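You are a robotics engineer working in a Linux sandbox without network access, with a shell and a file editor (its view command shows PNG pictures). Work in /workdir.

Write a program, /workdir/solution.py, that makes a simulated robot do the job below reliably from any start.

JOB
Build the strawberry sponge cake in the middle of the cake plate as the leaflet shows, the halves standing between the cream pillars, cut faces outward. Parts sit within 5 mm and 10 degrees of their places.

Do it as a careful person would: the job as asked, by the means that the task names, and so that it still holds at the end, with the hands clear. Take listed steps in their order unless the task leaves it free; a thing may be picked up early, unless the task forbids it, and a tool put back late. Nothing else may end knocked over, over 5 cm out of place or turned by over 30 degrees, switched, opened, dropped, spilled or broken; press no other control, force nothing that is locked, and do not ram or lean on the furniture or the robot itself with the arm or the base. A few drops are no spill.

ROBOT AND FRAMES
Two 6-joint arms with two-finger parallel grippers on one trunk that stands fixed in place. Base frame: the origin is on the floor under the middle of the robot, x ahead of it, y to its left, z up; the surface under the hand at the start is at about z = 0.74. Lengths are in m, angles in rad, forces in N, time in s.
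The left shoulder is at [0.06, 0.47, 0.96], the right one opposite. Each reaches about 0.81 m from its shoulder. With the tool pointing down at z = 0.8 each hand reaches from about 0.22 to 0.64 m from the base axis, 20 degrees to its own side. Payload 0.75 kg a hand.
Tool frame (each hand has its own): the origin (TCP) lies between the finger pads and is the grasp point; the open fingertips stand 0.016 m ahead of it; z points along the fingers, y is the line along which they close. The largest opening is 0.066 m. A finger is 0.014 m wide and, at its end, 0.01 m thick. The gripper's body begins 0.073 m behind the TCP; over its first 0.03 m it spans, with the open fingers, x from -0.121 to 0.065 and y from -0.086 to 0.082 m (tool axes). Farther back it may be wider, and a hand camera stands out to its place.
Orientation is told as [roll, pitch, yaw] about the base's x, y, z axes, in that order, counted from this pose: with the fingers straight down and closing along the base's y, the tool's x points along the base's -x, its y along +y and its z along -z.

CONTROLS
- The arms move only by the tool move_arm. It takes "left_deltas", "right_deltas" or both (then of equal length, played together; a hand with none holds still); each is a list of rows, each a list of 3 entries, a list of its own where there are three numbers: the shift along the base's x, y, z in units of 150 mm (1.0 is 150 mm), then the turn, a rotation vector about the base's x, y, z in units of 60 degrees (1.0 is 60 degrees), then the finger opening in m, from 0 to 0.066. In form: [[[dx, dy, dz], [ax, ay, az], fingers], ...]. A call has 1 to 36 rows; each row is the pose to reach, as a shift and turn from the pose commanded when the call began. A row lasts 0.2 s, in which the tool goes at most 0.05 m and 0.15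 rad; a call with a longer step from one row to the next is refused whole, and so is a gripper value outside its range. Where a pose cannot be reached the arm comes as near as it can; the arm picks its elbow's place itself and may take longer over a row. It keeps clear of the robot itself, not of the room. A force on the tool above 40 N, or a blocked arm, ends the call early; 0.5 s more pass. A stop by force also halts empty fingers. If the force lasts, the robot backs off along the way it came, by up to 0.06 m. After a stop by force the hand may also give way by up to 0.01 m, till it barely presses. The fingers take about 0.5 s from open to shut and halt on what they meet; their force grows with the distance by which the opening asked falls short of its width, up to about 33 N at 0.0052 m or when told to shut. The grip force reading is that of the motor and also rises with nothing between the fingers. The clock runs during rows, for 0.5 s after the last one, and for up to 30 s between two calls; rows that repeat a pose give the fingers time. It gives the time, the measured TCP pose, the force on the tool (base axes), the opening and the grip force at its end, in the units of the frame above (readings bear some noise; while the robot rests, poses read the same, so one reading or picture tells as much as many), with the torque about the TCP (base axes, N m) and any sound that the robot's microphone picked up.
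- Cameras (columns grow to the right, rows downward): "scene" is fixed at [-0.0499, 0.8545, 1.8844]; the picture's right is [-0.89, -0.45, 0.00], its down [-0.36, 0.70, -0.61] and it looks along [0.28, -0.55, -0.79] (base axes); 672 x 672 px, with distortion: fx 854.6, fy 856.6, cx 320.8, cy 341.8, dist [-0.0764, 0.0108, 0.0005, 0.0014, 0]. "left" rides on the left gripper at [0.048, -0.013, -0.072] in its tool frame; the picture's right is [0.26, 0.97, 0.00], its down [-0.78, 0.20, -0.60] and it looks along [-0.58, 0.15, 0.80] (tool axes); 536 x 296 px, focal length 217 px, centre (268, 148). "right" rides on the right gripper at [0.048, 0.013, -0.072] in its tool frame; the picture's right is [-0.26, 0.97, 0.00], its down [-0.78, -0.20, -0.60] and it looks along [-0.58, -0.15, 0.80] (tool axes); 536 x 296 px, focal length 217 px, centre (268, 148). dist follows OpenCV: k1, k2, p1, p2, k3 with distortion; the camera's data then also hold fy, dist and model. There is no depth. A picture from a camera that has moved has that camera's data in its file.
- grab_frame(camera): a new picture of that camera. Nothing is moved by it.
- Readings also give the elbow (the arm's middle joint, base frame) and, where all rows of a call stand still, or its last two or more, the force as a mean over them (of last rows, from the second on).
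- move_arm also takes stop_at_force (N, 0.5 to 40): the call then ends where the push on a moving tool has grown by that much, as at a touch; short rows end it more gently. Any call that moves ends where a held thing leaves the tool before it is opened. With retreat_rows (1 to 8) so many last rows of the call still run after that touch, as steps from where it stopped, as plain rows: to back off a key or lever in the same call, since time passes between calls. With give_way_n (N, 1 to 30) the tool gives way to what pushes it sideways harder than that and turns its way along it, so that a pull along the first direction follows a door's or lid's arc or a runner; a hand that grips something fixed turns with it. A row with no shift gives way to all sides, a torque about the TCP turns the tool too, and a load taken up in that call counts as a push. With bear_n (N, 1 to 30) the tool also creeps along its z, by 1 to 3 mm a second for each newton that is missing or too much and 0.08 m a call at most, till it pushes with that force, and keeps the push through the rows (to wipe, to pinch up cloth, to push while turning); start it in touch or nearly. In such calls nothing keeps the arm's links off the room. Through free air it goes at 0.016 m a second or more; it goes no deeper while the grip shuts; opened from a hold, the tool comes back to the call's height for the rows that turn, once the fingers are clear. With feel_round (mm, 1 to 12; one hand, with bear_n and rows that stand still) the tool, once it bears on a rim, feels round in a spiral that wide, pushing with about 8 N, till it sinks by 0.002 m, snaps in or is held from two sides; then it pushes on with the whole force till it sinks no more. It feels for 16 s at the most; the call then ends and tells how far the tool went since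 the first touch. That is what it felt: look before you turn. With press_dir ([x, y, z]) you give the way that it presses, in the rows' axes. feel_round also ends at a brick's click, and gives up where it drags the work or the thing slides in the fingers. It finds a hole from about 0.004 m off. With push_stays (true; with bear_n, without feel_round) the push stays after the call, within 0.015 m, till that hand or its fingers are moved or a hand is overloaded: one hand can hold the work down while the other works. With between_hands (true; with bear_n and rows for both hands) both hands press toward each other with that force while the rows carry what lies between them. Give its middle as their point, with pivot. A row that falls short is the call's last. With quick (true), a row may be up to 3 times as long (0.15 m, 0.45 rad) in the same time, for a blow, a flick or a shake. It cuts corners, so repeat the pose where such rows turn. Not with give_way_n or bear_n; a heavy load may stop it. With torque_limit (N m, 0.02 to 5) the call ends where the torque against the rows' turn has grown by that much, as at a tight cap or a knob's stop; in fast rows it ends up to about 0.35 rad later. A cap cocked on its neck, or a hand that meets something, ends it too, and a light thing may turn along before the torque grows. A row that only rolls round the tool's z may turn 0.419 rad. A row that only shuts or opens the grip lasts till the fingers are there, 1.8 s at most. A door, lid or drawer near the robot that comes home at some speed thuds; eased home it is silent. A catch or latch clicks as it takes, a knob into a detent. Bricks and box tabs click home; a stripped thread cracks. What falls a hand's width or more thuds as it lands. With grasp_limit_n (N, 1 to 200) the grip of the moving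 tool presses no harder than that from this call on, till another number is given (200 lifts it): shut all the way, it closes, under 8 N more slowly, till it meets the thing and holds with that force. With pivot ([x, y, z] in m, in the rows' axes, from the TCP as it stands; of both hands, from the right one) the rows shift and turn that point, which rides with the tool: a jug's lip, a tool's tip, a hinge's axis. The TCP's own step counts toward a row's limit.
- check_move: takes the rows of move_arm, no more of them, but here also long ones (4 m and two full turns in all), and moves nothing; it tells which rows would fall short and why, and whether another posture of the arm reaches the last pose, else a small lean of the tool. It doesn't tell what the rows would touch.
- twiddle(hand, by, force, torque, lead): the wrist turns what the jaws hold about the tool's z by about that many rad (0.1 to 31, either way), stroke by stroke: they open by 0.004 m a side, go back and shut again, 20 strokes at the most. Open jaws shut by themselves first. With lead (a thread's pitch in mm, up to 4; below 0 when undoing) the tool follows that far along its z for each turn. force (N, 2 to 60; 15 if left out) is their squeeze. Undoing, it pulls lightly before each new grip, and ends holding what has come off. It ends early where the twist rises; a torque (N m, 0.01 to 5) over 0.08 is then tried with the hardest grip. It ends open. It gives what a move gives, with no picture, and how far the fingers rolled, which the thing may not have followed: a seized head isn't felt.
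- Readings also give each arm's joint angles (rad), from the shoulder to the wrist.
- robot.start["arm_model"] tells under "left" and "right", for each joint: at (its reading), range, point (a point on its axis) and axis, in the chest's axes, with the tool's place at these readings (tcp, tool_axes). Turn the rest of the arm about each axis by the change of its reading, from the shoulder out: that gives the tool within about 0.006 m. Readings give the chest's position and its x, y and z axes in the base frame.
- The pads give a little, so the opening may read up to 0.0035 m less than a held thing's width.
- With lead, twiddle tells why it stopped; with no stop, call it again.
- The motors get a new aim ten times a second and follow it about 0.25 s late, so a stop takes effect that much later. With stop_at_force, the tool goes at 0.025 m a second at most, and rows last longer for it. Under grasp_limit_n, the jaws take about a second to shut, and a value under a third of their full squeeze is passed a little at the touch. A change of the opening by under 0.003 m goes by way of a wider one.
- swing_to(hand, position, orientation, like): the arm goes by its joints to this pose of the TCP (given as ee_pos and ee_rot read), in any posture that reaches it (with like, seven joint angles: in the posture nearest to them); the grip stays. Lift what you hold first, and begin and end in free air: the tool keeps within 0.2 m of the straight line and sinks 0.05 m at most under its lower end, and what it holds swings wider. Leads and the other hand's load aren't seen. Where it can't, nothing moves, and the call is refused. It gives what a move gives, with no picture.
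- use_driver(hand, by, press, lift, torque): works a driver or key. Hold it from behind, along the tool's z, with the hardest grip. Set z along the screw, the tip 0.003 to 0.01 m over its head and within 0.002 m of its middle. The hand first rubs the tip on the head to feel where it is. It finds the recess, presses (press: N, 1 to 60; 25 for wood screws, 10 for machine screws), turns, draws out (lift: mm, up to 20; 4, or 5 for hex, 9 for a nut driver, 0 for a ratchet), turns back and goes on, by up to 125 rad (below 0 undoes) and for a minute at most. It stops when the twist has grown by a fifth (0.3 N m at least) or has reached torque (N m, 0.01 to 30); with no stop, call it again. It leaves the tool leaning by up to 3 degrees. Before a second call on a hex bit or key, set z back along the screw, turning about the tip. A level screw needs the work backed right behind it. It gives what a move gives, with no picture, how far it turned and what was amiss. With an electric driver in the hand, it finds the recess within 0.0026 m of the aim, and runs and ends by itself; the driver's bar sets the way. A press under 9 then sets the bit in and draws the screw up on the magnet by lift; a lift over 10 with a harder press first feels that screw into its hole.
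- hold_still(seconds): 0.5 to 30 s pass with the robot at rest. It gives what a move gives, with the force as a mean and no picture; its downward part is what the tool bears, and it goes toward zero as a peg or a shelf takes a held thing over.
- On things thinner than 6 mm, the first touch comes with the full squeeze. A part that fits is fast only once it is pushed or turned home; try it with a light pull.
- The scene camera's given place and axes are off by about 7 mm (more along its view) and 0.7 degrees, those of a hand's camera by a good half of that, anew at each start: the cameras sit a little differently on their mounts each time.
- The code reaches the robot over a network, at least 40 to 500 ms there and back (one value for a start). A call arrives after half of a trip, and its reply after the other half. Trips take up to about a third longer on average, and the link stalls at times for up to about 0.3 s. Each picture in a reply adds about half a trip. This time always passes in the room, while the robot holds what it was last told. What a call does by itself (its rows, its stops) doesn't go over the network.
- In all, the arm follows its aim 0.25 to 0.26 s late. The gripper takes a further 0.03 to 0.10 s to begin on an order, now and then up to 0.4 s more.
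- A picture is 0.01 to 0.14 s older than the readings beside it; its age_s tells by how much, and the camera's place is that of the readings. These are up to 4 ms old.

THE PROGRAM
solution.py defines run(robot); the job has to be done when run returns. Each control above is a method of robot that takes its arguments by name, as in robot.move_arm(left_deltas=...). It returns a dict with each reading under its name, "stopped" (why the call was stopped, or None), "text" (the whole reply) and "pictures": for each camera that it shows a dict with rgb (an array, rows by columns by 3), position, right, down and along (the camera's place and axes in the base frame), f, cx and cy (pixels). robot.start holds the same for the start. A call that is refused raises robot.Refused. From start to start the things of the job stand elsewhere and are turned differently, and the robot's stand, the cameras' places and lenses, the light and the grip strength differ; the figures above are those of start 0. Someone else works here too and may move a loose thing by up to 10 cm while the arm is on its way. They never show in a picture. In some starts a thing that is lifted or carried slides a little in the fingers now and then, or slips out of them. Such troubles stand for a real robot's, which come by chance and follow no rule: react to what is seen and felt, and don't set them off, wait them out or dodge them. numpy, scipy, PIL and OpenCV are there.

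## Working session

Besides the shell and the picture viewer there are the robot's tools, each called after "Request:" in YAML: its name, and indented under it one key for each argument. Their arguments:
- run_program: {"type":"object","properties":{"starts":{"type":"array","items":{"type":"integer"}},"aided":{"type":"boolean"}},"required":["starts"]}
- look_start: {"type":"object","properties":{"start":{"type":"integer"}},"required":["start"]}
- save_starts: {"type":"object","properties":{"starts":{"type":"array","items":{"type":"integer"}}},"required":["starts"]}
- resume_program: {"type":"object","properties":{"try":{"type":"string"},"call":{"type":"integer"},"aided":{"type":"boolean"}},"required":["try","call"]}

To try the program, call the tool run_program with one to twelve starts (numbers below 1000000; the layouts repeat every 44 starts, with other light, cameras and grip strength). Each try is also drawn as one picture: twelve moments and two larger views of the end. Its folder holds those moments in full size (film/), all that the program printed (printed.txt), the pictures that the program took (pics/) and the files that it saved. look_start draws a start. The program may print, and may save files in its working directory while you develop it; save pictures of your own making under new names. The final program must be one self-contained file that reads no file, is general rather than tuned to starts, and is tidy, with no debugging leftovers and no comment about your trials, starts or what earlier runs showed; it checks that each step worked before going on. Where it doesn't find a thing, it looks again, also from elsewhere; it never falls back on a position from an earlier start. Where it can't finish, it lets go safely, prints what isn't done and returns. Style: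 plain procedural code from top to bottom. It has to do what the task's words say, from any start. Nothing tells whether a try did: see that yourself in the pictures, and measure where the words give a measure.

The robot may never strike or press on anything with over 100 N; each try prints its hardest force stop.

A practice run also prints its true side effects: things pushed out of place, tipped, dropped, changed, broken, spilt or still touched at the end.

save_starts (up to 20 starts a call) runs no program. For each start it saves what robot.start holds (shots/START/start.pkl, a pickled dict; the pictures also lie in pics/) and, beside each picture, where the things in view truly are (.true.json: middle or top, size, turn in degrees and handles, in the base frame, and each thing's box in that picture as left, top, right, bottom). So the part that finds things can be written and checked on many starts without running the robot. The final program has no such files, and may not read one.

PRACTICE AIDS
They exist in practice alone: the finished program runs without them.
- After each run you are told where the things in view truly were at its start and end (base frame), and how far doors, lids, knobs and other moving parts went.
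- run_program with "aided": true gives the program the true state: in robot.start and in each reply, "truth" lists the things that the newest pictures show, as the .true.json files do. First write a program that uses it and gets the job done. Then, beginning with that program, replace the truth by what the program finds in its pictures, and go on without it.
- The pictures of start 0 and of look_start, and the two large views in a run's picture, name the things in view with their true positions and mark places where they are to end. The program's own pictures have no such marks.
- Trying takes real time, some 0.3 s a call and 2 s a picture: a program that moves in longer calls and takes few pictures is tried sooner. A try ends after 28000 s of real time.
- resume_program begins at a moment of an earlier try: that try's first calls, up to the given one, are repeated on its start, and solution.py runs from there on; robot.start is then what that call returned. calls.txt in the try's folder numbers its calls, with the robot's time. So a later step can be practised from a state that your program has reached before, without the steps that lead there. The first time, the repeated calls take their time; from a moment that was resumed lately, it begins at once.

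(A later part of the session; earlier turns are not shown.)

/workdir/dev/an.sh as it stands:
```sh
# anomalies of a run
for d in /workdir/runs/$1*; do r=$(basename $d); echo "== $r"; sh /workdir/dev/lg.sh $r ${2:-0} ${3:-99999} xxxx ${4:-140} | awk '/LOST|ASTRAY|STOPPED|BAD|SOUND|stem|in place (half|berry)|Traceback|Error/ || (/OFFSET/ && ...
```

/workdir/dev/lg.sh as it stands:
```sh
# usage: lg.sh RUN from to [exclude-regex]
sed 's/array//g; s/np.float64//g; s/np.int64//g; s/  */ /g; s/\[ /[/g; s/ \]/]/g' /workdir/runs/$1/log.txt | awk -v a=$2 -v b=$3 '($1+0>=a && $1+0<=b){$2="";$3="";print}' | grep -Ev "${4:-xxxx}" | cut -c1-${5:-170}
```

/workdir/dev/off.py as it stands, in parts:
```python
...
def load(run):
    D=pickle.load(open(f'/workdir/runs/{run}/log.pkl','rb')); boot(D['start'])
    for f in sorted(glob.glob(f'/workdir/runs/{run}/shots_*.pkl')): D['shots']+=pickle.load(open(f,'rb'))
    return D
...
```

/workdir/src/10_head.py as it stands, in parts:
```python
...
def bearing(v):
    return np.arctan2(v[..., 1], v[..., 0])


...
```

```bash
cd /workdir; cat dev/off.py dev/shots.py dev/ed.py; sh dev/an.sh 017
```

```text
"""Offline harness: loads the source parts and replays logged pictures."""
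import glob,pickle,sys,time,os
for f in sorted(glob.glob('/workdir/src/*.py')): exec(compile(open(f).read(),f,'exec'))
np.set_printoptions(precision=2,suppress=True,linewidth=170)
def log(*a): print(*a)
DEV=Record(tag="",stages=[],fits=[],mark=lambda k:None,held=lambda *a:None)
def boot(start):
    world.reply=start; world.things=[]; world.trays=[]; world.lane=[]; world.back=0.56; world.front=0.0; world.arm={}
    for h in HANDS:
        p,R=read_pose(h); pic=start['pictures'][h]
        world.setbacks=0; world.arm[h]=Record(hop=None,errors=NO_ERRORS,mount=(R.T@(pic['position']-p),R.T@picture_axes(pic)),opening=WIDEST,load=np.zeros((0,3)),parked=False,moving=np.zeros(6))
def replay(h,r,state):
    world.robot=Record(grab_frame=lambda camera:r); world.reply=state
    v=snap(h); v.rgb=r['pictures'][h]['rgb']; v.truth=r.get('truth'); return v
def sheet(ims,cols,path='/workdir/view/a.png'):
    H=max(i.shape[0] for i in ims);W=max(i.shape[1] for i in ims)
    ims=[cv2.copyMakeBorder(i,0,H-i.shape[0]+2,0,W-i.shape[1]+2,0) for i in ims]
    while len(ims)%cols: ims.append(np.zeros_like(ims[0]))
    cv2.imwrite(path,np.vstack([np.hstack(ims[k:k+cols]) for k in range(0,len(ims),cols)]))
NAMES={'cake plate':'plate','pillared sponge':'pillared sponge','nested sponge':'nested sponge','strawberry half':'half','hulled strawberry':'berry','flower pick':'pick','sugar rose':'rose'}
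def load(run):
    D=pickle.load(open(f'/workdir/runs/{run}/log.pkl','rb')); boot(D['start'])
    for f in sorted(glob.glob(f'/workdir/runs/{run}/shots_*.pkl')): D['shots']+=pickle.load(open(f,'rb'))
    return D
def shot(s):
    pic=dict(s['pic']); pic['rgb']=cv2.imdecode(pic['rgb'],1)
    v=replay(s['hand'],dict(pictures={s['hand']:pic},truth=s['truth']),s['state']); v.tag=s['tag']; v.call=s['call']; return v
def truth(D):
    T={}
    for t in (D['start'].get('truth') or [])+[t for s in D['shots'] for t in s['truth'] or []]: T[t['name'],tuple(np.round(t['centre'],2))]=t
    return list(T.values())
def bgr(v): return np.ascontiguousarray(v.rgb[:,:,::-1])
def top(v,x0=.15,x1=.85,y0=-.7,y1=.7,z=.74,res=.003):
    X=np.stack(np.broadcast_arrays(np.arange(x1,x0,-res)[:,None],np.arange(y1,y0,-res),z),-1); u=project(v,X).astype(np.float32)
    im=cv2.remap(bgr(v),u[...,0],u[...,1],cv2.INTER_LINEAR); im[~np.isfinite(sample(v,'red',u))]=0; return im
def setup(s,run='012',cal='dev/cal12.pkl'):
    C=pickle.load(open('/workdir/'+cal,'rb')); D=load(f'{run}_start{s}')
    for h in HANDS: world.arm[h].errors=C[s][0][h]
    world.things=[new_thing(*t) for t in C[s][1]]; T=truth(D)
    a=np.array([[x for x in T if NAMES.get(x['name'])==t.kind][0]['centre'][:2] for t in world.things]); b=np.array([t.p[:2] for t in world.things])
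    za,zb=a@[1,1j],b@[1,1j]; r=((zb-zb.mean())*np.conj(za-za.mean())).sum(); r/=abs(r)
    for t in T:
        z=(complex(*t['centre'][:2])-za.mean())*r+zb.mean(); t['c']=np.array([z.real,z.imag,t['centre'][2]]); t['a']=np.radians(t['yaw'])+np.angle(r); t['kind']=NAMES.get(t['name'],t['name'])
    return D,T,[shot(x) for x in D['shots']]
def crop(v,t,size=0.03,out=200,bodies=True,text=''):
    c=t.p+t.R@(middle(t.kind) if t.kind not in('rose','pick') else np.array([0,0,.035 if t.kind=='rose' else .05])); u=project(v,c); w=size*v.f/((c-v.p)@v.R[:,2]); k=out/2/w
    im=cv2.warpAffine(bgr(v),np.array([[k,0,out/2-k*u[0]],[0,k,out/2-k*u[1]]]),(out,out),flags=cv2.INTER_CUBIC); im=(255*(im/255.)**0.75).astype(np.uint8)
    for col,hull in KINDS[t.kind].bodies if bodies else []:
        for x in outline(v,place(t.p,t.R,hull)[None])[0][0]: cv2.circle(im,tuple(np.round((x-u)*k+out/2).astype(int)),1,(255,255,0),-1)
    return cv2.putText(im,text,(2,12),0,0.4,(0,255,255))
def trays(V):
    world.trays=[find_tray([v for v in V if length(v.p-sp.p)<0.5],sp.p-(0.075,0,0),0.03) for sp in world.things[1:3]]; world.back=world.things[1].p[0]+0.115; world.front=world.back-0.395
def restore(run,mark=None):
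    """World state from the last mark of a run, or from the last shot."""
    D=load(run); fs=sorted(glob.glob(f'/workdir/runs/{run}/mark_*.pkl'),key=lambda f:int(f.split('_')[-1][:-4]))
    if fs: vars(world).update(pickle.load(open(fs[-1 if mark is None else mark],'rb')))
    else:
        for h in HANDS: world.arm[h].errors=D['errors'][h]
        world.things=[new_thing(*t) for t in D['shots'][-1]['things']]
    return D
def state(run,call):
    boot(pickle.load(open('/workdir/shots/0/start.pkl','rb'))); vars(world).update(pickle.load(open(f'/workdir/runs/{run}/mark_{call}.pkl','rb')))
"""usage: shots.py RUN idx... : shows logged pictures with the believed things drawn in"""
exec(open('/workdir/dev/off.py').read())
def restore(D,s):
    for h in HANDS: world.arm[h].errors=s['errors'][h]
    world.things=[new_thing(*t) for t in s['things']]; return shot(s)
def draw(v):
    im=bgr(v)
    for t in world.things:
        K=KINDS[t.kind]
        pts=[project(v,place(t.p,t.R,lathe([(c[3],c[2])],np.arange(0,6.28,0.15))+(c[0],c[1],0))) for c in getattr(K,'circles',[])]
        if t.kind in SMALL: pts+=[outline(v,place(t.p,t.R,b)[None],14)[0][0] for _,b in K.bodies]
        for x in np.vstack(pts+[np.zeros((0,2))]):
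            if np.abs(x).max()<1e4: cv2.circle(im,tuple(np.round(x).astype(int)),0,(255,255,0),-1)
    return im
if __name__=='__main__':
    D=load(sys.argv[1]); S=D['shots']
    if len(sys.argv)==2: print(' '.join('%d:%s@%.0f'%(i,s['tag'].replace(' ','_')[:9],s['state']['clock']) for i,s in enumerate(S)))
    else: sheet([cv2.putText(draw(restore(D,S[int(i)])),'%s %s %.0fs'%(i,S[int(i)]['tag'],S[int(i)]['state']['clock']),(3,290),0,0.5,(0,255,255)) for i in sys.argv[2:]],3 if len(sys.argv)>6 else 2)
def sub(path, old, new, count=1):
    path=path if path.startswith('/') else '/workdir/src/'+path
    s=open(path).read(); assert old in s,(path,old); open(path,'w').write(s.replace(old,new,count))
def between(path, a, b, new):
    path=path if path.startswith('/') else '/workdir/src/'+path
    s=open(path).read(); i=s.index(a); j=s.index(b,i+1) if b else len(s); open(path,'w').write(s[:i]+new+s[j:])
== 017_start29
799.1   OFFSET 0.63
863.5   STOPPED stopped in row 5 (left hand): the held thing left the tool; the commanded pose is now the measured one
865.1   ASTRAY [-4.2 1.1 -42.5] [-0.8 -1.4 -0.2]
868.8   BAD GRIP 0.0001
868.8   LOST the half is not held as it should be
1090.5   OFFSET 0.70
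1154.8   OFFSET 0.51
1224.0   in place half [0.19, 0.14, 0.34, 0.73, 0.58, 0.31]
1326.5   in place half [0.19, 0.18, 0.31, 0.62, 0.56, 0.40]
1476.2   STOPPED stopped in row 6 (right hand): the held thing left the tool; the commanded pose is now the measured one
1478.5   ASTRAY [-9.2 -2. -12.] [0.3 -1.7 -0.]
1478.5   BAD GRIP 0.0045
1478.5   LOST the berry is not held as it should be
1790.1   stem 0.34 was 0.03 2 head [-2.8 1. -1.3] turn [-1.5 -1.2 2.9] tip [5.6 0.6 3.1]
1845.2   stem 0.32 was 0.30 2 head [0.2 0.6 0.7] turn [-1.7 1.6 -1.6] tip [-0.4 0.7 -0.5]
1845.2   LOST the rose does not go into its place
2025.2   stem 0.17 was 0.09 1 head [0.5 0.5 -2.7] turn [3.2 3.2 -1.9] tip [1.1 -0.2 2.4]
2049.3   in place berry [0.15, 0.30, 0.27, 0.33, 0.22, 0.25]
== 017_start47
555.8   LOST a half is not where it was
664.4   OFFSET 0.59
709.7   in place half [0.15, 0.44, 0.47, 0.38, 0.25, 0.61]
764.9   OFFSET 0.52
805.8   OFFSET 0.64
1141.1   stem 0.28 was 0.11 2 head [-1.3 0.6 -1.] turn [-0.2 -1.3 1.3] tip [2.7 -1.3 1.2]
1251.5   stem 0.39 was 0.21 2 head [1.3 0.6 -2.8] turn [-5. 0.4 -6.2] tip [0.9 -3. 1.4]
1274.5   in place berry [0.22, 0.42, 0.30, 0.33, 0.22, 0.31]
== 017_start48
165.8   STOPPED stopped in row 6 (left hand): the held thing left the tool; the commanded pose is now the measured one
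168.5   ASTRAY [-6.4 2.9 -27.7] [-0.5 -3. -0.3]
168.5   BAD GRIP 0.0002
168.5   LOST the pillared sponge is not held as it should be
240.2   OFFSET 0.83
399.3   OFFSET 0.60
427.9   OFFSET 0.69
637.8   OFFSET 0.62
704.0   in place half [0.37, 0.16, 0.24, 0.43, 0.49, 0.48]
739.9   STOPPED stopped in row 9 (right hand): the held thing left the tool; the commanded pose is now the measured one
742.5   ASTRAY [87.8 -184.9 -28.8] [3.2 -3.8 -0.6]
742.5   BAD GRIP 0.0001
742.5   LOST the nested sponge is not held as it should be
1014.7   LOST a berry is not where it was
1359.6   stem 0.30 was 0.14 2 head [-1. 0.5 -1.1] turn [-0.9 -0.6 -0.7] tip [1.9 0.5 1.3]
1468.3   stem 0.44 was 0.28 2 head [-2.9 0.5 1.8] turn [-1.4 4.2 0.2] tip [-1. 0.8 0.9]
1501.1   in place berry [0.35, 0.17, 0.09, 0.37, 0.30, 0.39]
== 017_start56
278.4   OFFSET 0.56
341.8   OFFSET 0.58
660.9   in place half [0.20, 0.34, 0.24, 0.53, 0.57, 0.60]
1060.7   LOST the berry has moved
1065.7   LOST a berry is not where it was
1227.5   stem 0.29 was 0.23 2 head [-1.3 -0.9 -1.5] turn [-4.8 1. -4.2] tip [1. 1.9 2.]
1296.6   stem 0.25 was 0.15 2 head [-1.2 0.5 -0.5] turn [0.9 3.1 0.7] tip [1.1 1. -0.6]
1325.7   in place berry [0.44, 0.20, 0.30, 0.03, 0.43, 0.08]
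== 017_start59
225.8   OFFSET 0.56
250.6   OFFSET 0.75
275.4   OFFSET 0.69
787.3   in place half [0.37, 0.26, 13.63, 0.33, 0.28, 0.49]
877.5   LOST a half is not where it was
935.6   stock [1, 0, 0, 0]
995.9   stock [1, 0, 0, 0]
1054.9   stock [1, 0, 0, 0]
1114.3   stock [1, 0, 0, 0]
== 017_start61
222.1   OFFSET 0.56
254.1   OFFSET 0.84
899.1   in place half [0.43, 0.46, 0.16, 0.12, 0.30, 0.21]
1140.6   LOST the berry has moved
1145.9   LOST a berry is not where it was
1339.5   stem 0.35 was 0.24 2 head [0.5 0.7 0.9] turn [1.5 0.6 0.7] tip [-0. 0.5 -0.9]
1416.0   stem 0.37 was 0.22 2 head [0.4 -0.4 3.6] turn [0.7 0.3 0.8] tip [0.8 -1.1 -3.3]
1440.0   in place berry [0.10, 0.12, 0.14, 0.18, 0.05, 0.12]
== 017_start62
263.8   OFFSET 0.71
702.1   in place half [0.23, 0.39, 0.21, 0.42, 0.32, 0.32]
1084.9   stem 0.29 was 0.07 2 head [-1.6 0.9 -1.8] turn [-0.4 -3.5 0.2] tip [3.9 -4. 2.4]
1154.2   stem 0.33 was 0.09 2 head [2.9 -0.4 -1.7] turn [4.7 -2.5 7.3] tip [-1.3 -0.9 0.1]
1179.4   in place berry [0.11, 0.05, 0.32, 0.14, 0.40, 0.29]
== 017_start66
571.0   OFFSET 1.02
624.3   in place half [0.47, 0.40, 0.35, 0.11, 0.83, 0.19]
724.5   in place half [0.06, 0.15, 0.46, 0.39, 0.24, 0.42]
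759.3   STOPPED stopped in row 11 (right hand): the held thing left the tool; the commanded pose is now the measured one
762.1   ASTRAY [82. -156.8 -25.3] [1.8 -2.9 0.6]
762.1   BAD GRIP 0.0
762.1   LOST the nested sponge is not held as it should be
== 017_start68
220.7   OFFSET 0.51
248.1   OFFSET 0.73
506.9   OFFSET 0.65
763.8   OFFSET 0.58
804.5   in place half [0.40, 0.53, 0.47, 0.24, 0.33, 0.35]
896.8   OFFSET 0.56
1145.5   OFFSET 0.51
1231.4   stem 0.36 was 0.08 2 head [-2. 0.6 -0.6] turn [2.4 -1.5 4.5] tip [3.9 -0.5 1.9]
1341.7   stem 0.35 was 0.28 2 head [0.8 -0.8 -1.4] turn [1.2 -1.5 2.8] tip [-0.1 -0.3 0.7]
1363.1   in place berry [0.17, 0.23, 0.06, 0.11, 0.51, 0.26]
== 017_start69
262.6   OFFSET 0.70
388.4   OFFSET 0.66
514.4   OFFSET 0.51
811.6   in place half [0.41, 0.29, 0.30, 0.50, 0.43, 0.52]
916.9   OFFSET 0.86
1510.9   stem 0.33 was 0.23 2 head [-0.7 0.2 -0.6] turn [-1.5 -0.5 -3.2] tip [-0.4 -1.5 0.9]
1656.3   stem 0.35 was 0.28 2 head [-0.9 -0.2 -0.8] turn [0.1 -0.8 0.7] tip [0.6 -0.4 1.1]
1687.3   in place berry [0.35, 0.19, 0.27, 0.26, 0.28, 0.21]
== 017_start70
276.9   OFFSET 0.57
471.4   OFFSET 0.61
747.2   OFFSET 0.51
823.2   in place half [0.37, 0.29, 0.39, 0.52, 0.41, 0.38]
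1176.6   stem 0.33 was 0.06 2 head [-2.5 0.8 -1.3] turn [3.1 0.4 4.9] tip [2.9 1.7 2.8]
1289.0   stem 0.27 was 0.17 2 head [1.4 0.5 0.4] turn [3.4 -0.4 0.5] tip [0.2 -1.3 -1.2]
1319.2   in place berry [0.10, 0.30, 0.16, 0.28, 0.29, 0.35]
== 017_start74
560.7   OFFSET 0.90
794.4   OFFSET 0.59
889.2   LOST the fingers cannot get round the half
906.3   LOST the fingers cannot get round the half
1065.8   in place half [0.47, 0.40, 0.79, 0.58, 0.61, 0.40]
1102.1   OFFSET 0.58
1237.6   in place half [0.50, 0.45, 0.84, 0.50, 0.71, 0.53]
1313.5   OFFSET 0.53
1349.0   OFFSET 0.76
1408.5   in place half [0.60, 0.48, 0.73, 0.64, 1.04, 0.82]
1443.5   OFFSET 0.56
1565.8   OFFSET 0.68
1668.1   in place half [0.65, 0.39, 1.33, 0.21, 0.63, 0.65]
1783.6   in place half [0.23, 0.47, 0.53, 0.62, 0.91, 0.87]
```

```bash
cd /workdir; sh dev/lg.sh 017_start59 600 1200 xxxx 190
```

```text
609.9   put miss [-1.7 -0.5 -2.] gap 14.2 14.3 tilt 15 [-0.5 0.8 -2.3] [0.7 0.7 -0.1] [0.6 1.1 -0.1]
619.3   other 0.41 0.36 -0.6117877593321175
619.3   examine left half 0.41 [1.9 1.4 0.] tilt 0
619.3   OFFSET 0.47
619.3   plan pillared sponge left -0.8 [580.1 92.3 750.] [580.6 94.7 750.] ((1), (0))
628.6   confirm 0.074 0.071
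633.1   grasp left pillared sponge miss [0.4 0.7 -0.8] tilt 30 h 57 [-0.5 -0.3 -0.6] [0.5 0.5 0.1]
642.1   put miss [0.8 1.4 -1.2] gap 50.2 49.8 tilt 30 [0.5 0.5 0.1] [-1.9 -0.6 -2.3] [0.3 0.5 -0.9]
651.0   counts [18 9 18 18]
651.0   sight left [('pla', ([-0.4, 0.1]), (-0.0)), ('pil', ([-1. , -0.7]), (-180.0))]
651.0   OFFSET 10.01
651.0   plan half left 8.0 [455.2 506.6 740.] [536.7 459.8 744.] None
659.7   other 0.50 0.52 0.9988370054901912
659.7   examine left half 0.50 [2.3 -0.1 0.] tilt 0
659.7   plan half left 10.1 [456.6 506.6 740.] [532.8 458.7 744.] None
664.8   confirm 0.54 [-0.2 -0. 0.] 0.1
669.4   grasp left half miss [0.8 0.3 0.1] tilt 0 h 29 [0.1 -0.1 -0.8] [0.3 -0.2 0.]
679.8   put miss [-0.6 -1. -0.9] gap 14.0 13.8 tilt 0 [-1.7 0.3 -1.4] [-0.3 -0.5 -0.2] [0.2 0. -0.]
687.2   examine left half 0.64 [-0.3 0.9 0.] tilt 0
687.2   OFFSET 62.92
687.2   plan half left 2.0 [532.4 459.6 744.] [518.9 58.9 780.] None
690.9   confirm 0.64 [0. 0. 0.] 0.0
695.5   grasp left half miss [0.8 -0.7 0.9] tilt 15 h 25 [-0.5 -0.6 -0.4] [0.5 -0.1 -0.6]
708.8   put miss [0.1 1.6 -1.9] gap 14.4 14.2 tilt 15 [-2. -2.2 0.6] [-0. 1.1 -1.4] [0.1 1.2 -0.7]
718.0   other 0.42 0.38 0.8870926359004565
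718.0   examine left half 0.42 [-0.5 -0.3 0.] tilt 0
718.0   OFFSET 0.18
718.0   MARK pillared sponge call 457
718.0   plan pillared sponge left 4.1 [579.6 93.9 750.] [620.8 65.6 750.] None
726.5   confirm 0.075 0.077
731.1   grasp left pillared sponge miss [0.2 -0.7 -0.7] tilt 38 h 61 [-0.2 -0.2 -1.4] [-0.5 -0.4 0.7]
739.5   put miss [-0.6 0.2 -2.5] gap 50.0 50.0 tilt 38 [-0.5 -0.4 0.7] [-1.5 -0.2 -1.] [0.4 -0.2 -1.5]
747.7   counts [67 68 20 17]
747.7   sight left [('pla', ([0. , -0.1]), (-0.0)), ('pil', ([2., 0.]), (179.5))]
747.7   OFFSET 0.39
747.7   in place pillared sponge ['0.39']
756.6   other 0.48 0.49 0.9997167786711794
756.6   examine left half 0.48 [0.2 -1.5 0.] tilt 0
760.8   examine left half 0.58 [-0.6 0.4 0.] tilt 0
770.0   examine left half 0.54 [10.9 -6.8 0.] tilt 0
779.1   other 0.48 0.57 0.9986503204315831
779.1   examine left half 0.48 [-0.7 0.2 0.] tilt 0
783.2   other 0.48 0.38 0.9844405316644708
783.2   examine left half 0.48 [-0.4 0.1 0.] tilt 0
787.3   other 0.37 0.28 0.017881299773690087
787.3   examine left half 0.37 [-0.8 -1.1 0.] tilt 0
787.3   in place half ['0.37', '0.26', '13.63', '0.33', '0.28', '0.49']
787.3   MARK pillared sponge call 504
787.3   MARK half call 504
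787.3   plan pillared sponge left 2.8 [622.7 65.6 750.] [580.2 94.7 750.] None
795.6   confirm 0.097 0.078
799.9   grasp left pillared sponge miss [-1.2 -2. -1.2] tilt 38 h 61 [-0.9 -0.1 -1.9] [1.1 1.1 1.4]
808.3   put miss [-0.7 -0.1 -3.6] gap 52.1 52.1 tilt 38 [1.1 1.1 1.4] [-0.4 -0.3 -0.8] [-0.3 0.1 -3.9]
817.3   counts [10 19 20 19]
817.3   sight left [('pla', ([-0. , -0.1]), (-0.0)), ('pil', ([2.1, -0.5]), (179.5))]
817.3   OFFSET 9.61
817.3   plan pillared sponge left 5.0 [582.3 94.2 750.] [580.2 94.6 750.] ((2), (1))
822.3   confirm 0.079 0.073
826.9   grasp left pillared sponge miss [-0.4 -1.1 -1.5] tilt 30 h 57 [-0.2 0.3 -2.7] [-1. -0.5 -0.7]
836.2   put miss [0. -0.2 -0.8] gap 50.3 50.3 tilt 30 [-1. -0.5 -0.7] [0.2 1. -1.5] [0.1 0.3 -1.3]
845.1   counts [33 4 18 19]
845.1   sight left [('pla', ([0.4, -0.1]), (-0.0)), ('pil', ([-0.6, -0.1]), (119.5))]
845.1   OFFSET 10.16
845.1   plan pillared sponge left -0.8 [579.6 94.5 750.] [580.6 94.5 750.] ((3), (2))
848.9   confirm 0.078 0.067
853.5   grasp left pillared sponge miss [0.8 -0.4 1.5] tilt 30 h 57 [-1.4 0.6 -3.3] [-0.6 -0. -0.4]
862.5   put miss [0.8 1.7 -3.2] gap 50.1 50.1 tilt 30 [-0.6 -0. -0.4] [-1.3 0.6 -1.3] [0.5 0.3 1.]
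871.3   counts [21 7 20 20]
871.3   sight left [('pla', ([-0.1, 0.1]), (-0.0)), ('pil', ([-0.1, -2.6]), (59.5))]
871.3   OFFSET 9.68
871.3   plan half left 7.3 [521.8 59.8 780.] [620.5 446.4 744.] None
877.5   other 0.25 0.33 0.932874832336172
877.5   examine left half 0.25 [9.3 0.2 0.] tilt 0
877.5   LOST a half is not where it was
935.6   counts [60 33 29 29]
935.6   sight right [('pla', ([-0.3, 0.5]), (-0.0)), ('pil', ([0. , 0.6]), (59.0))]
935.6   stock [1, 0, 0, 0]
995.9   counts [20 6 20 20]
995.9   sight left [('pla', ([0.1, -0.5]), (-0.0)), ('pil', ([-0.3, -0.9]), (60.0))]
995.9   stock [1, 0, 0, 0]
1054.9   counts [60 30 28 28]
1054.9   sight right [('pla', ([-0.2, 0.7]), (-0.0)), ('pil', ([0.1, 1.1]), (59.0))]
1054.9   stock [1, 0, 0, 0]
1114.3   counts [22 7 20 20]
1114.3   sight left [('pla', ([-0.1, -0.5]), (-0.0)), ('pil', ([-0.3, -1.]), (60.0))]
1114.3   stock [1, 0, 0, 0]
1119.5   END [('plate', ([620.5, 65.5, 740.]), 0), ('nested sponge', ([668.7, -256.1, 774.]), -1), ('pick', ([564.1, 263.9, 747.1]), 0), ('berry', ([465.7, -345.3, 744.]), 0), ('berry', ([55
```

```bash
cd /workdir; sh dev/lg.sh 017_start66 700 1200 xxxx 190; python3 dev/shots.py 017_start66 | tr ' ' '\n' | tail -45 | tr '\n' ' '
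```

```text
703.1   other 0.38 0.38 0.9955823372250402
703.1   examine left half 0.38 [0.4 0.1 0.] tilt 0
709.1   other 0.48 0.45 -0.3878298890366966
709.1   examine left half 0.48 [0.3 1.5 0.] tilt 0
715.2   other 0.50 0.49 0.9869853685304408
715.2   examine left half 0.50 [0.8 1.3 0.] tilt 0
720.1   other 0.37 0.39 0.9813822040597273
720.1   examine left half 0.37 [-1. 0.3 0.] tilt 0
724.5   other 0.38 0.29 0.9935168294029819
724.5   examine left half 0.38 [-0.3 -0.2 0.] tilt 0
724.5   in place half ['0.06', '0.15', '0.46', '0.39', '0.24', '0.42']
724.5   in place pillared sponge ['0.23']
724.5   MARK nested sponge call 411
724.5   plan nested sponge right 0.9 [529.8 -335.6 774.] [434.4 17.8 814.] None
738.1   counts [66 67 18 18]
738.1   sight right [('pla', ([-0.2, -0.5]), (0.0)), ('pil', ([-0.3, -0.7]), (179.5))]
738.1   plan nested sponge right 0.8 [529.8 -335.6 774.] [434.1 17.2 814.] None
745.9   counts [86 90]
745.9   sight right [('nes', ([-0.2, -0.2]), (-2.7))]
745.9   plan nested sponge right 0.8 [529.6 -335.9 774.] [434.1 17.2 814.] None
751.2   confirm 0.200 0.057
756.1   grasp right nested sponge miss [0.1 -1. -0.4] tilt 15 h 50 [0.2 0.4 0.6] [-0.9 0.3 -0.8]
759.3   STOPPED stopped in row 11 (right hand): the held thing left the tool; the commanded pose is now the measured one
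762.1   ASTRAY [82. -156.8 -25.3] [1.8 -2.9 0.6]
762.1   BAD GRIP 0.0
762.1   LOST the nested sponge is not held as it should be
766.9   plan nested sponge right 0.8 [519.9 -139.3 740.] [434.1 17.2 814.] None
773.9   counts [0 11]
779.9   counts [16 8]
813.0   counts [12 6]
846.8   counts [6 10]
878.3   END [('plate', ([434.2, 16.8, 740.]), 0), ('pick', ([437.1, 221.7, 746.2]), 0), ('berry', ([397.7, -292.4, 744.]), 0), ('berry', ([325.3, -420.7, 744.]), 0), ('berry', ([394.2, -357.
103:after_hal@705 104:after_hal@709 105:after_hal@712 106:after_hal@715 107:after_hal@718 108:after_hal@720 109:after_hal@722 110:after_hal@724 111:nested_sp@735 112:nested_sp@738 113:nested_sp@743 114:nested_sp@746 115:nested_sp@751 116:nested_sp@771 117:nested_sp@774 118:nested_sp@777 119:nested_sp@780 120:nested_sp@785 121:nested_sp@788 122:nested_sp@791 123:nested_sp@794 124:nested_sp@797 125:nested_sp@800 126:nested_sp@803 127:nested_sp@806 128:nested_sp@810 129:nested_sp@813 130:nested_sp@819 131:nested_sp@822 132:nested_sp@825 133:nested_sp@828 134:nested_sp@831 135:nested_sp@834 136:nested_sp@837 137:nested_sp@840 138:nested_sp@844 139:nested_sp@847 140:nested_sp@853 141:nested_sp@856 142:nested_sp@859 143:nested_sp@862 144:nested_sp@865 145:nested_sp@868 146:nested_sp@871 147:nested_sp@874 
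```

```bash
cd /workdir; python3 dev/shots.py 017_start66 115 116 117 118 119 128 129 138 139; python3 - <<'E'
exec(open('/workdir/dev/off.py').read())
D=load('017_start66')
for i in (115,116,117,118,119,129):
    s=D['shots'][i]
    print(i,[t for t in s['truth'] if 'nested' in t['name']], [ (k,p.round(3)) for k,p,R in s['things'] if 'nested' in k])
E
```

```text
115 [{'name': 'nested sponge', 'centre': [0.52, -0.342, 0.797], 'size': [0.16, 0.158, 0.046], 'yaw': -93.0, 'tilt': 0, 'foot_top_z': [0.774, 0.82]}] [('nested sponge', array([ 0.53, -0.34,  0.77]))]
116 [{'name': 'nested sponge', 'centre': [0.527, -0.276, 0.791], 'size': [0.16, 0.158, 0.046], 'yaw': -93.0, 'tilt': 19, 'foot_top_z': [0.739, 0.844]}] [('nested sponge', array([ 0.52, -0.14,  0.74]))]
117 [{'name': 'nested sponge', 'centre': [0.527, -0.276, 0.791], 'size': [0.16, 0.158, 0.046], 'yaw': -93.0, 'tilt': 19, 'foot_top_z': [0.739, 0.844]}] [('nested sponge', array([ 0.52, -0.14,  0.74]))]
118 [{'name': 'nested sponge', 'centre': [0.527, -0.276, 0.791], 'size': [0.16, 0.158, 0.046], 'yaw': -93.0, 'tilt': 19, 'foot_top_z': [0.739, 0.844]}] [('nested sponge', array([ 0.55, -0.27,  0.74]))]
119 [{'name': 'nested sponge', 'centre': [0.527, -0.276, 0.791], 'size': [0.16, 0.158, 0.046], 'yaw': -93.0, 'tilt': 19, 'foot_top_z': [0.739, 0.844]}] [('nested sponge', array([ 0.55, -0.27,  0.74]))]
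129 [{'name': 'nested sponge', 'centre': [0.527, -0.276, 0.791], 'size': [0.16, 0.158, 0.046], 'yaw': -93.0, 'tilt': 19, 'foot_top_z': [0.739, 0.844]}] [('nested sponge', array([ 0.44, -0.01,  0.81]))]
```

View /workdir/view/a.png

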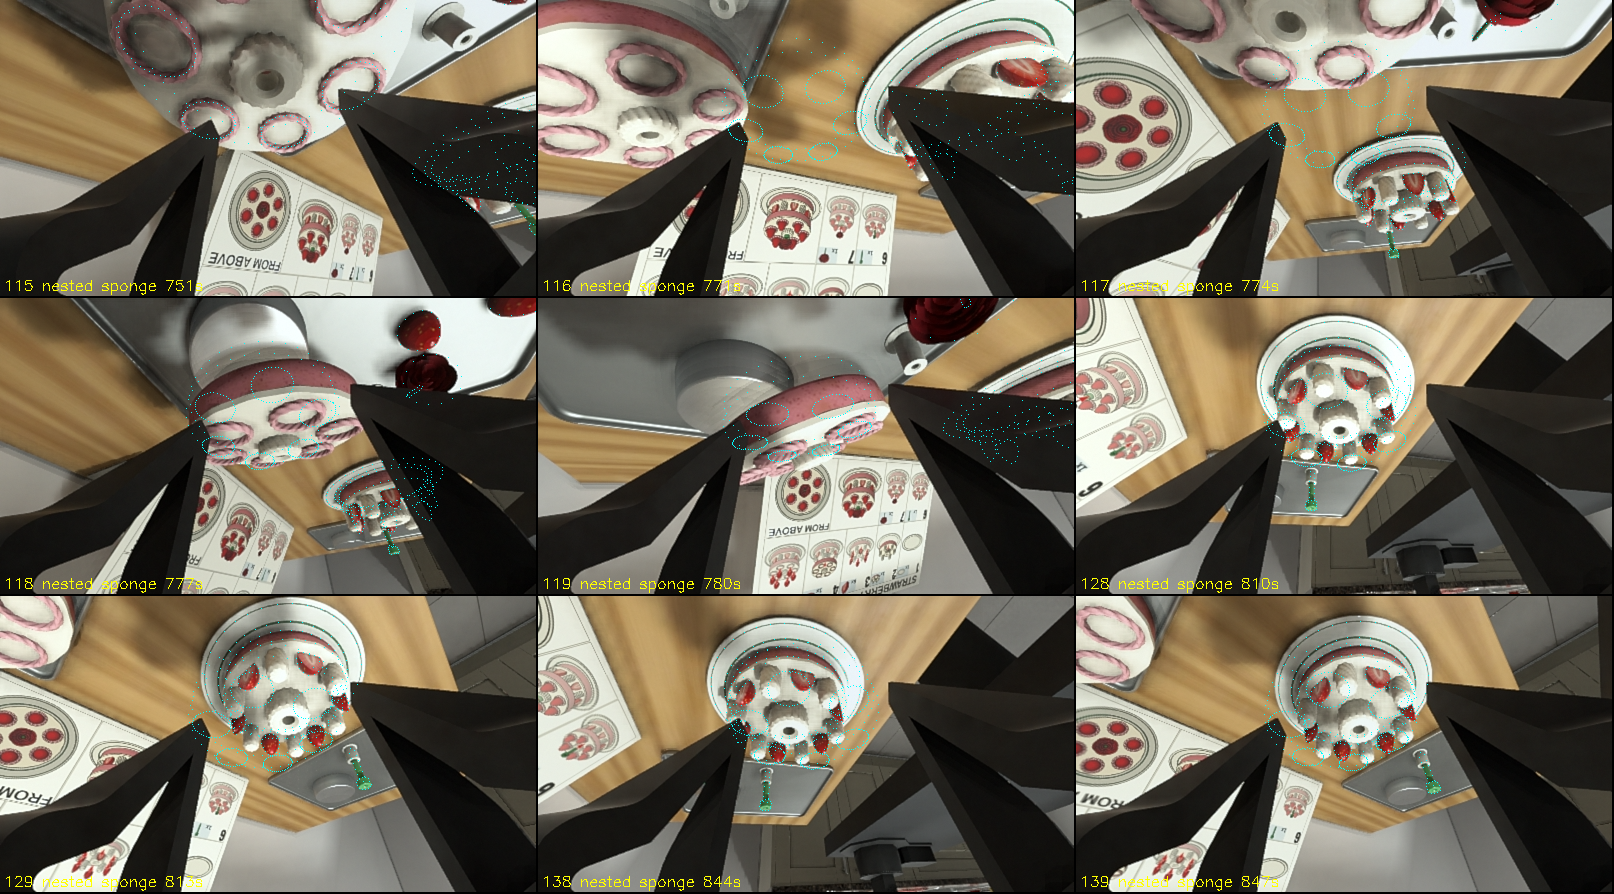

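```bash
cd /workdir; python3 dev/shots.py 017_start59 | tr ' ' '\n' | awk -F'@' '$2>745 && $2<880' | tr '\n' ' '; echo; grep -l "left the tool" runs/01[3-7]*/log.txt; grep -B2 -A6 "left the tool" runs/01[3-7]*/log.txt | grep -E "grasp|STOPPED|ASTRAY|LOST|examine|sight" | cut -c6-170
```

```text
104:after_pil@748 105:after_pil@750 106:after_pil@757 107:after_pil@758 108:after_pil@761 109:after_pil@767 110:after_pil@770 111:after_pil@772 112:after_pil@779 113:after_pil@781 114:after_pil@783 115:after_pil@786 116:after_pil@787 117:pillared_@796 118:after_pil@814 119:after_pil@817 120:pillared_@822 121:after_pil@842 122:after_pil@845 123:pillared_@849 124:after_pil@868 125:after_pil@871 126:half@875 127:half@878 
runs/014_start15/log.txt
runs/017_start29/log.txt
runs/017_start48/log.txt
runs/017_start66/log.txt
014_start15/log.txt- 301.6   418   21 grasp left pillared sponge miss [-0.2 -0.7 -1.5] gap 51.7 moved [-0.  -0.1 -0.2] tilt 30 h 57 [-1.2  1.2 -1.7] [-0.7 -0.2  0.2]
014_start15/log.txt: 303.4   425   21 STOPPED stopped in row 7 (left hand): the held thing left the tool; the commanded pose is now the measured one clock: 305.4
017_start29/log.txt- 861.1  1068   70 grasp left half miss [-3.6  0.2 -6.5] tilt 45 h 25 [1.8 0.1 1.3] [-0.9  0.2 -2.9]
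017_start29/log.txt: 863.5  1073   70 STOPPED stopped in row 5 (left hand): the held thing left the tool; the commanded pose is now the measured one 
017_start29/log.txt- 865.1  1073   70 ASTRAY [ -4.2   1.1 -42.5] [-0.8 -1.4 -0.2]
017_start29/log.txt- 868.8  1076   70 LOST the half is not held as it should be
017_start29/log.txt- 942.3  1170   71 sight right [('pla', array([-0., -0.]), np.float64(0.0)), ('pil', array([0., 0.]), np.float64(60.0))]
017_start29/log.txt-1473.8  1944  111 grasp right berry miss [ 1.1 -0.5  0.5] tilt 7 h 27 [-0.4  0.2 -0.7] [-1.2  0.  -0.5]
017_start29/log.txt:1476.2  1950  111 STOPPED stopped in row 6 (right hand): the held thing left the tool; the commanded pose is now the measured one 
017_start29/log.txt-1478.5  1950  111 ASTRAY [ -9.2  -2.  -12. ] [ 0.3 -1.7 -0. ]
017_start29/log.txt-1478.5  1950  111 LOST the berry is not held as it should be
017_start29/log.txt-1552.6  2046  113 sight left [('pla', array([ 0.2, -0. ]), np.float64(0.0)), ('pil', array([ 0.6, -0.8]), np.float64(-0.0)), ('nes', array([ 0.4,
017_start48/log.txt- 164.4   266   23 grasp left pillared sponge miss [ 1.  -0.9 -0.3] tilt 15 h 58 [-1.8  1.  -0.7] [ 0.4 -0.9 -1.8]
017_start48/log.txt: 165.8   271   23 STOPPED stopped in row 6 (left hand): the held thing left the tool; the commanded pose is now the measured one 
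017_start48/log.txt- 168.5   271   23 ASTRAY [ -6.4   2.9 -27.7] [-0.5 -3.  -0.3]
017_start48/log.txt- 168.5   271   23 LOST the pillared sponge is not held as it should be
017_start48/log.txt- 178.8   283   24 sight left [('pil', array([-2.5,  1.1]), np.float64(0.7))]
017_start48/log.txt- 736.6   990   54 grasp right nested sponge miss [-0.7  0.6  1.3] tilt 45 h 48 [-0.1  0.  -2. ] [-0.3  1.1 -1.3]
017_start48/log.txt: 739.9  1000   55 STOPPED stopped in row 9 (right hand): the held thing left the tool; the commanded pose is now the measured one 
017_start48/log.txt- 742.5  1000   55 ASTRAY [  87.8 -184.9  -28.8] [ 3.2 -3.8 -0.6]
017_start48/log.txt- 742.5  1000   55 LOST the nested sponge is not held as it should be
017_start66/log.txt- 756.1  1078   73 grasp right nested sponge miss [ 0.1 -1.  -0.4] tilt 15 h 50 [0.2 0.4 0.6] [-0.9  0.3 -0.8]
017_start66/log.txt: 759.3  1089   73 STOPPED stopped in row 11 (right hand): the held thing left the tool; the commanded pose is now the measured one 
017_start66/log.txt- 762.1  1089   73 ASTRAY [  82.  -156.8  -25.3] [ 1.8 -2.9  0.6]
017_start66/log.txt- 762.1  1089   73 LOST the nested sponge is not held as it should be
```

```bash
cd /workdir; sh dev/lg.sh 017_start48 735 800; sh dev/lg.sh 017_start29 850 1000;  python3 dev/shots.py 017_start59 109 110 126 127; python3 - <<'E'
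exec(open('/workdir/dev/off.py').read())
D=load('017_start59')
for i in (109,110,126,127):
    s=D['shots'][i]
    print(i,[(t['centre'],t['yaw'],t['tilt']) for t in s['truth'] if 'half' in t['name'] or 'pill' in t['name']], [ (k[:3],(p*1e3).round(),round(np.degrees(bearing(R[:,0])))) for k,p,R in s['things'] if 'half' in k or 'pill' in k])
E
```

```text
736.6   grasp right nested sponge miss [-0.7 0.6 1.3] tilt 45 h 48 [-0.1 0. -2.] [-0.3 1.1 -1.3]
739.9   STOPPED stopped in row 9 (right hand): the held thing left the tool; the commanded pose is now the measured one
742.5   ASTRAY [87.8 -184.9 -28.8] [3.2 -3.8 -0.6]
742.5   BAD GRIP 0.0001
742.5   LOST the nested sponge is not held as it should be
747.8   plan nested sponge right 2.1 [609.5 -114.9 744.] [519.4 70.4 814.] None
754.8   counts [4 3]
761.6   counts [93 89]
761.6   sight right [('nes', ([18. , -112.8]), (-0.0))]
761.6   plan nested sponge right 2.2 [627.5 -227.8 774.] [519.4 70.4 814.] None
765.8   confirm 0.241 0.104
771.0   grasp right nested sponge miss [-0.1 0.1 1.] tilt 45 h 48 [-0.2 -0.3 -0.2] [-0.2 0.1 -0.8]
784.1   put miss [0.1 -0.4 -1.1] gap 39.6 39.6 tilt 45 [-0.7 1.1 1.2] [-2.2 0.3 -4.2] [-0.5 1.7 2.8]
794.7   counts [49 45 1 16 89 96]
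794.7   sight right [('pla', ([-0.1, -0.2]), (0.0)), ('pil', ([-1. , -0.6]), (179.5)), ('nes', ([-1.2, 1.1]), (-0.3))]
794.7   OFFSET 0.33
794.7   in place nested sponge ['0.33']
794.7   MARK berry call 461
794.7   plan berry right 2.0 [497.9 -188.5 744.] [546. 22.9 844.] None
855.6   confirm 0.52 [0. 0.3 0.] 0.2
861.1   grasp left half miss [-3.6 0.2 -6.5] tilt 45 h 25 [1.8 0.1 1.3] [-0.9 0.2 -2.9]
863.5   STOPPED stopped in row 5 (left hand): the held thing left the tool; the commanded pose is now the measured one
865.1   ASTRAY [-4.2 1.1 -42.5] [-0.8 -1.4 -0.2]
868.8   BAD GRIP 0.0001
868.8   LOST the half is not held as it should be
942.3   counts [61 63 20 21]
942.3   sight right [('pla', ([-0., -0.]), (0.0)), ('pil', ([0., 0.]), (60.0))]
942.3   stock [0, 0, 0, 0]
942.3   plan half left 14.7 [681.8 107.8 744.] [527.7 195.2 744.] None
963.6   examine left half 0.57 [-0. -0.1 0.] tilt 0
963.6   plan half left 14.7 [681.9 107.9 744.] [528. 195.2 744.] None
972.9   confirm 0.47 [0.2 0.4 0.] 1.3
978.1   grasp left half miss [-2.8 1.2 -4.7] tilt 45 h 22 [-2.8 -0.5 -2.8] [0.3 -0.3 -1.2]
992.2   put miss [-1.2 0.6 -2.2] gap 25.3 25.0 tilt 45 [-1.1 -0.1 -2.5] [0.2 -0.5 -0.4] [-1. 0.2 -0.1]
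109 [([0.628, 0.067, 0.782], 90.0, 0), ([0.573, 0.035, 0.796], -150.0, 0), ([0.681, 0.098, 0.796], 30.0, 0), ([0.628, 0.128, 0.796], 90.0, 0), ([0.575, 0.097, 0.796], 151.0, 0), ([0.681, 0.036, 0.796], -31.0, 0), ([0.629, 0.006, 0.796], -90.0, 0)] [('hal', array([682.,  29., 780.]), -32), ('hal', array([684.,  99., 780.]), 29), ('hal', array([624., 134., 780.]), 90), ('hal', array([565., 100., 780.]), 150), ('pil', array([623.,  66., 750.]), 180), ('hal', array([561.,  29., 780.]), -151), ('hal', array([623.,  -4., 780.]), -91)]
110 [([0.628, 0.067, 0.782], 90.0, 0), ([0.573, 0.035, 0.796], -150.0, 0), ([0.681, 0.098, 0.796], 30.0, 0), ([0.628, 0.128, 0.796], 90.0, 0), ([0.575, 0.097, 0.796], 151.0, 0), ([0.681, 0.036, 0.796], -31.0, 0), ([0.629, 0.006, 0.796], -90.0, 0)] [('hal', array([682.,  29., 780.]), -32), ('hal', array([684.,  99., 780.]), 29), ('hal', array([624., 134., 780.]), 90), ('hal', array([565., 100., 780.]), 150), ('pil', array([623.,  66., 750.]), 180), ('hal', array([561.,  29., 780.]), -151), ('hal', array([623.,  -4., 780.]), -91)]
126 [([0.586, 0.093, 0.782], -30.0, 0), ([0.584, 0.156, 0.796], 91.0, 0), ([0.586, 0.032, 0.796], -89.0, 0), ([0.637, 0.062, 0.796], -29.0, 0), ([0.636, 0.123, 0.796], 31.0, 0), ([0.533, 0.063, 0.796], -151.0, 0), ([0.532, 0.123, 0.796], 149.0, 0)] [('hal', array([580., 163., 780.]), 89), ('hal', array([520., 126., 780.]), 149), ('hal', array([522.,  60., 780.]), 26), ('hal', array([580.,  23., 780.]), -87), ('hal', array([640.,  57., 780.]), -30), ('hal', array([639., 126., 780.]), 32), ('pil', array([581.,  92., 750.]), 59)]
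127 [([0.586, 0.093, 0.782], -30.0, 0), ([0.584, 0.156, 0.796], 91.0, 0), ([0.586, 0.032, 0.796], -89.0, 0), ([0.637, 0.062, 0.796], -29.0, 0), ([0.636, 0.123, 0.796], 31.0, 0), ([0.533, 0.063, 0.796], -151.0, 0), ([0.532, 0.123, 0.796], 149.0, 0)] [('hal', array([580., 163., 780.]), 89), ('hal', array([520., 126., 780.]), 149), ('hal', array([522.,  60., 780.]), 26), ('hal', array([580.,  23., 780.]), -87), ('hal', array([640.,  57., 780.]), -30), ('hal', array([639., 126., 780.]), 32), ('pil', array([581.,  92., 750.]), 59)]
```

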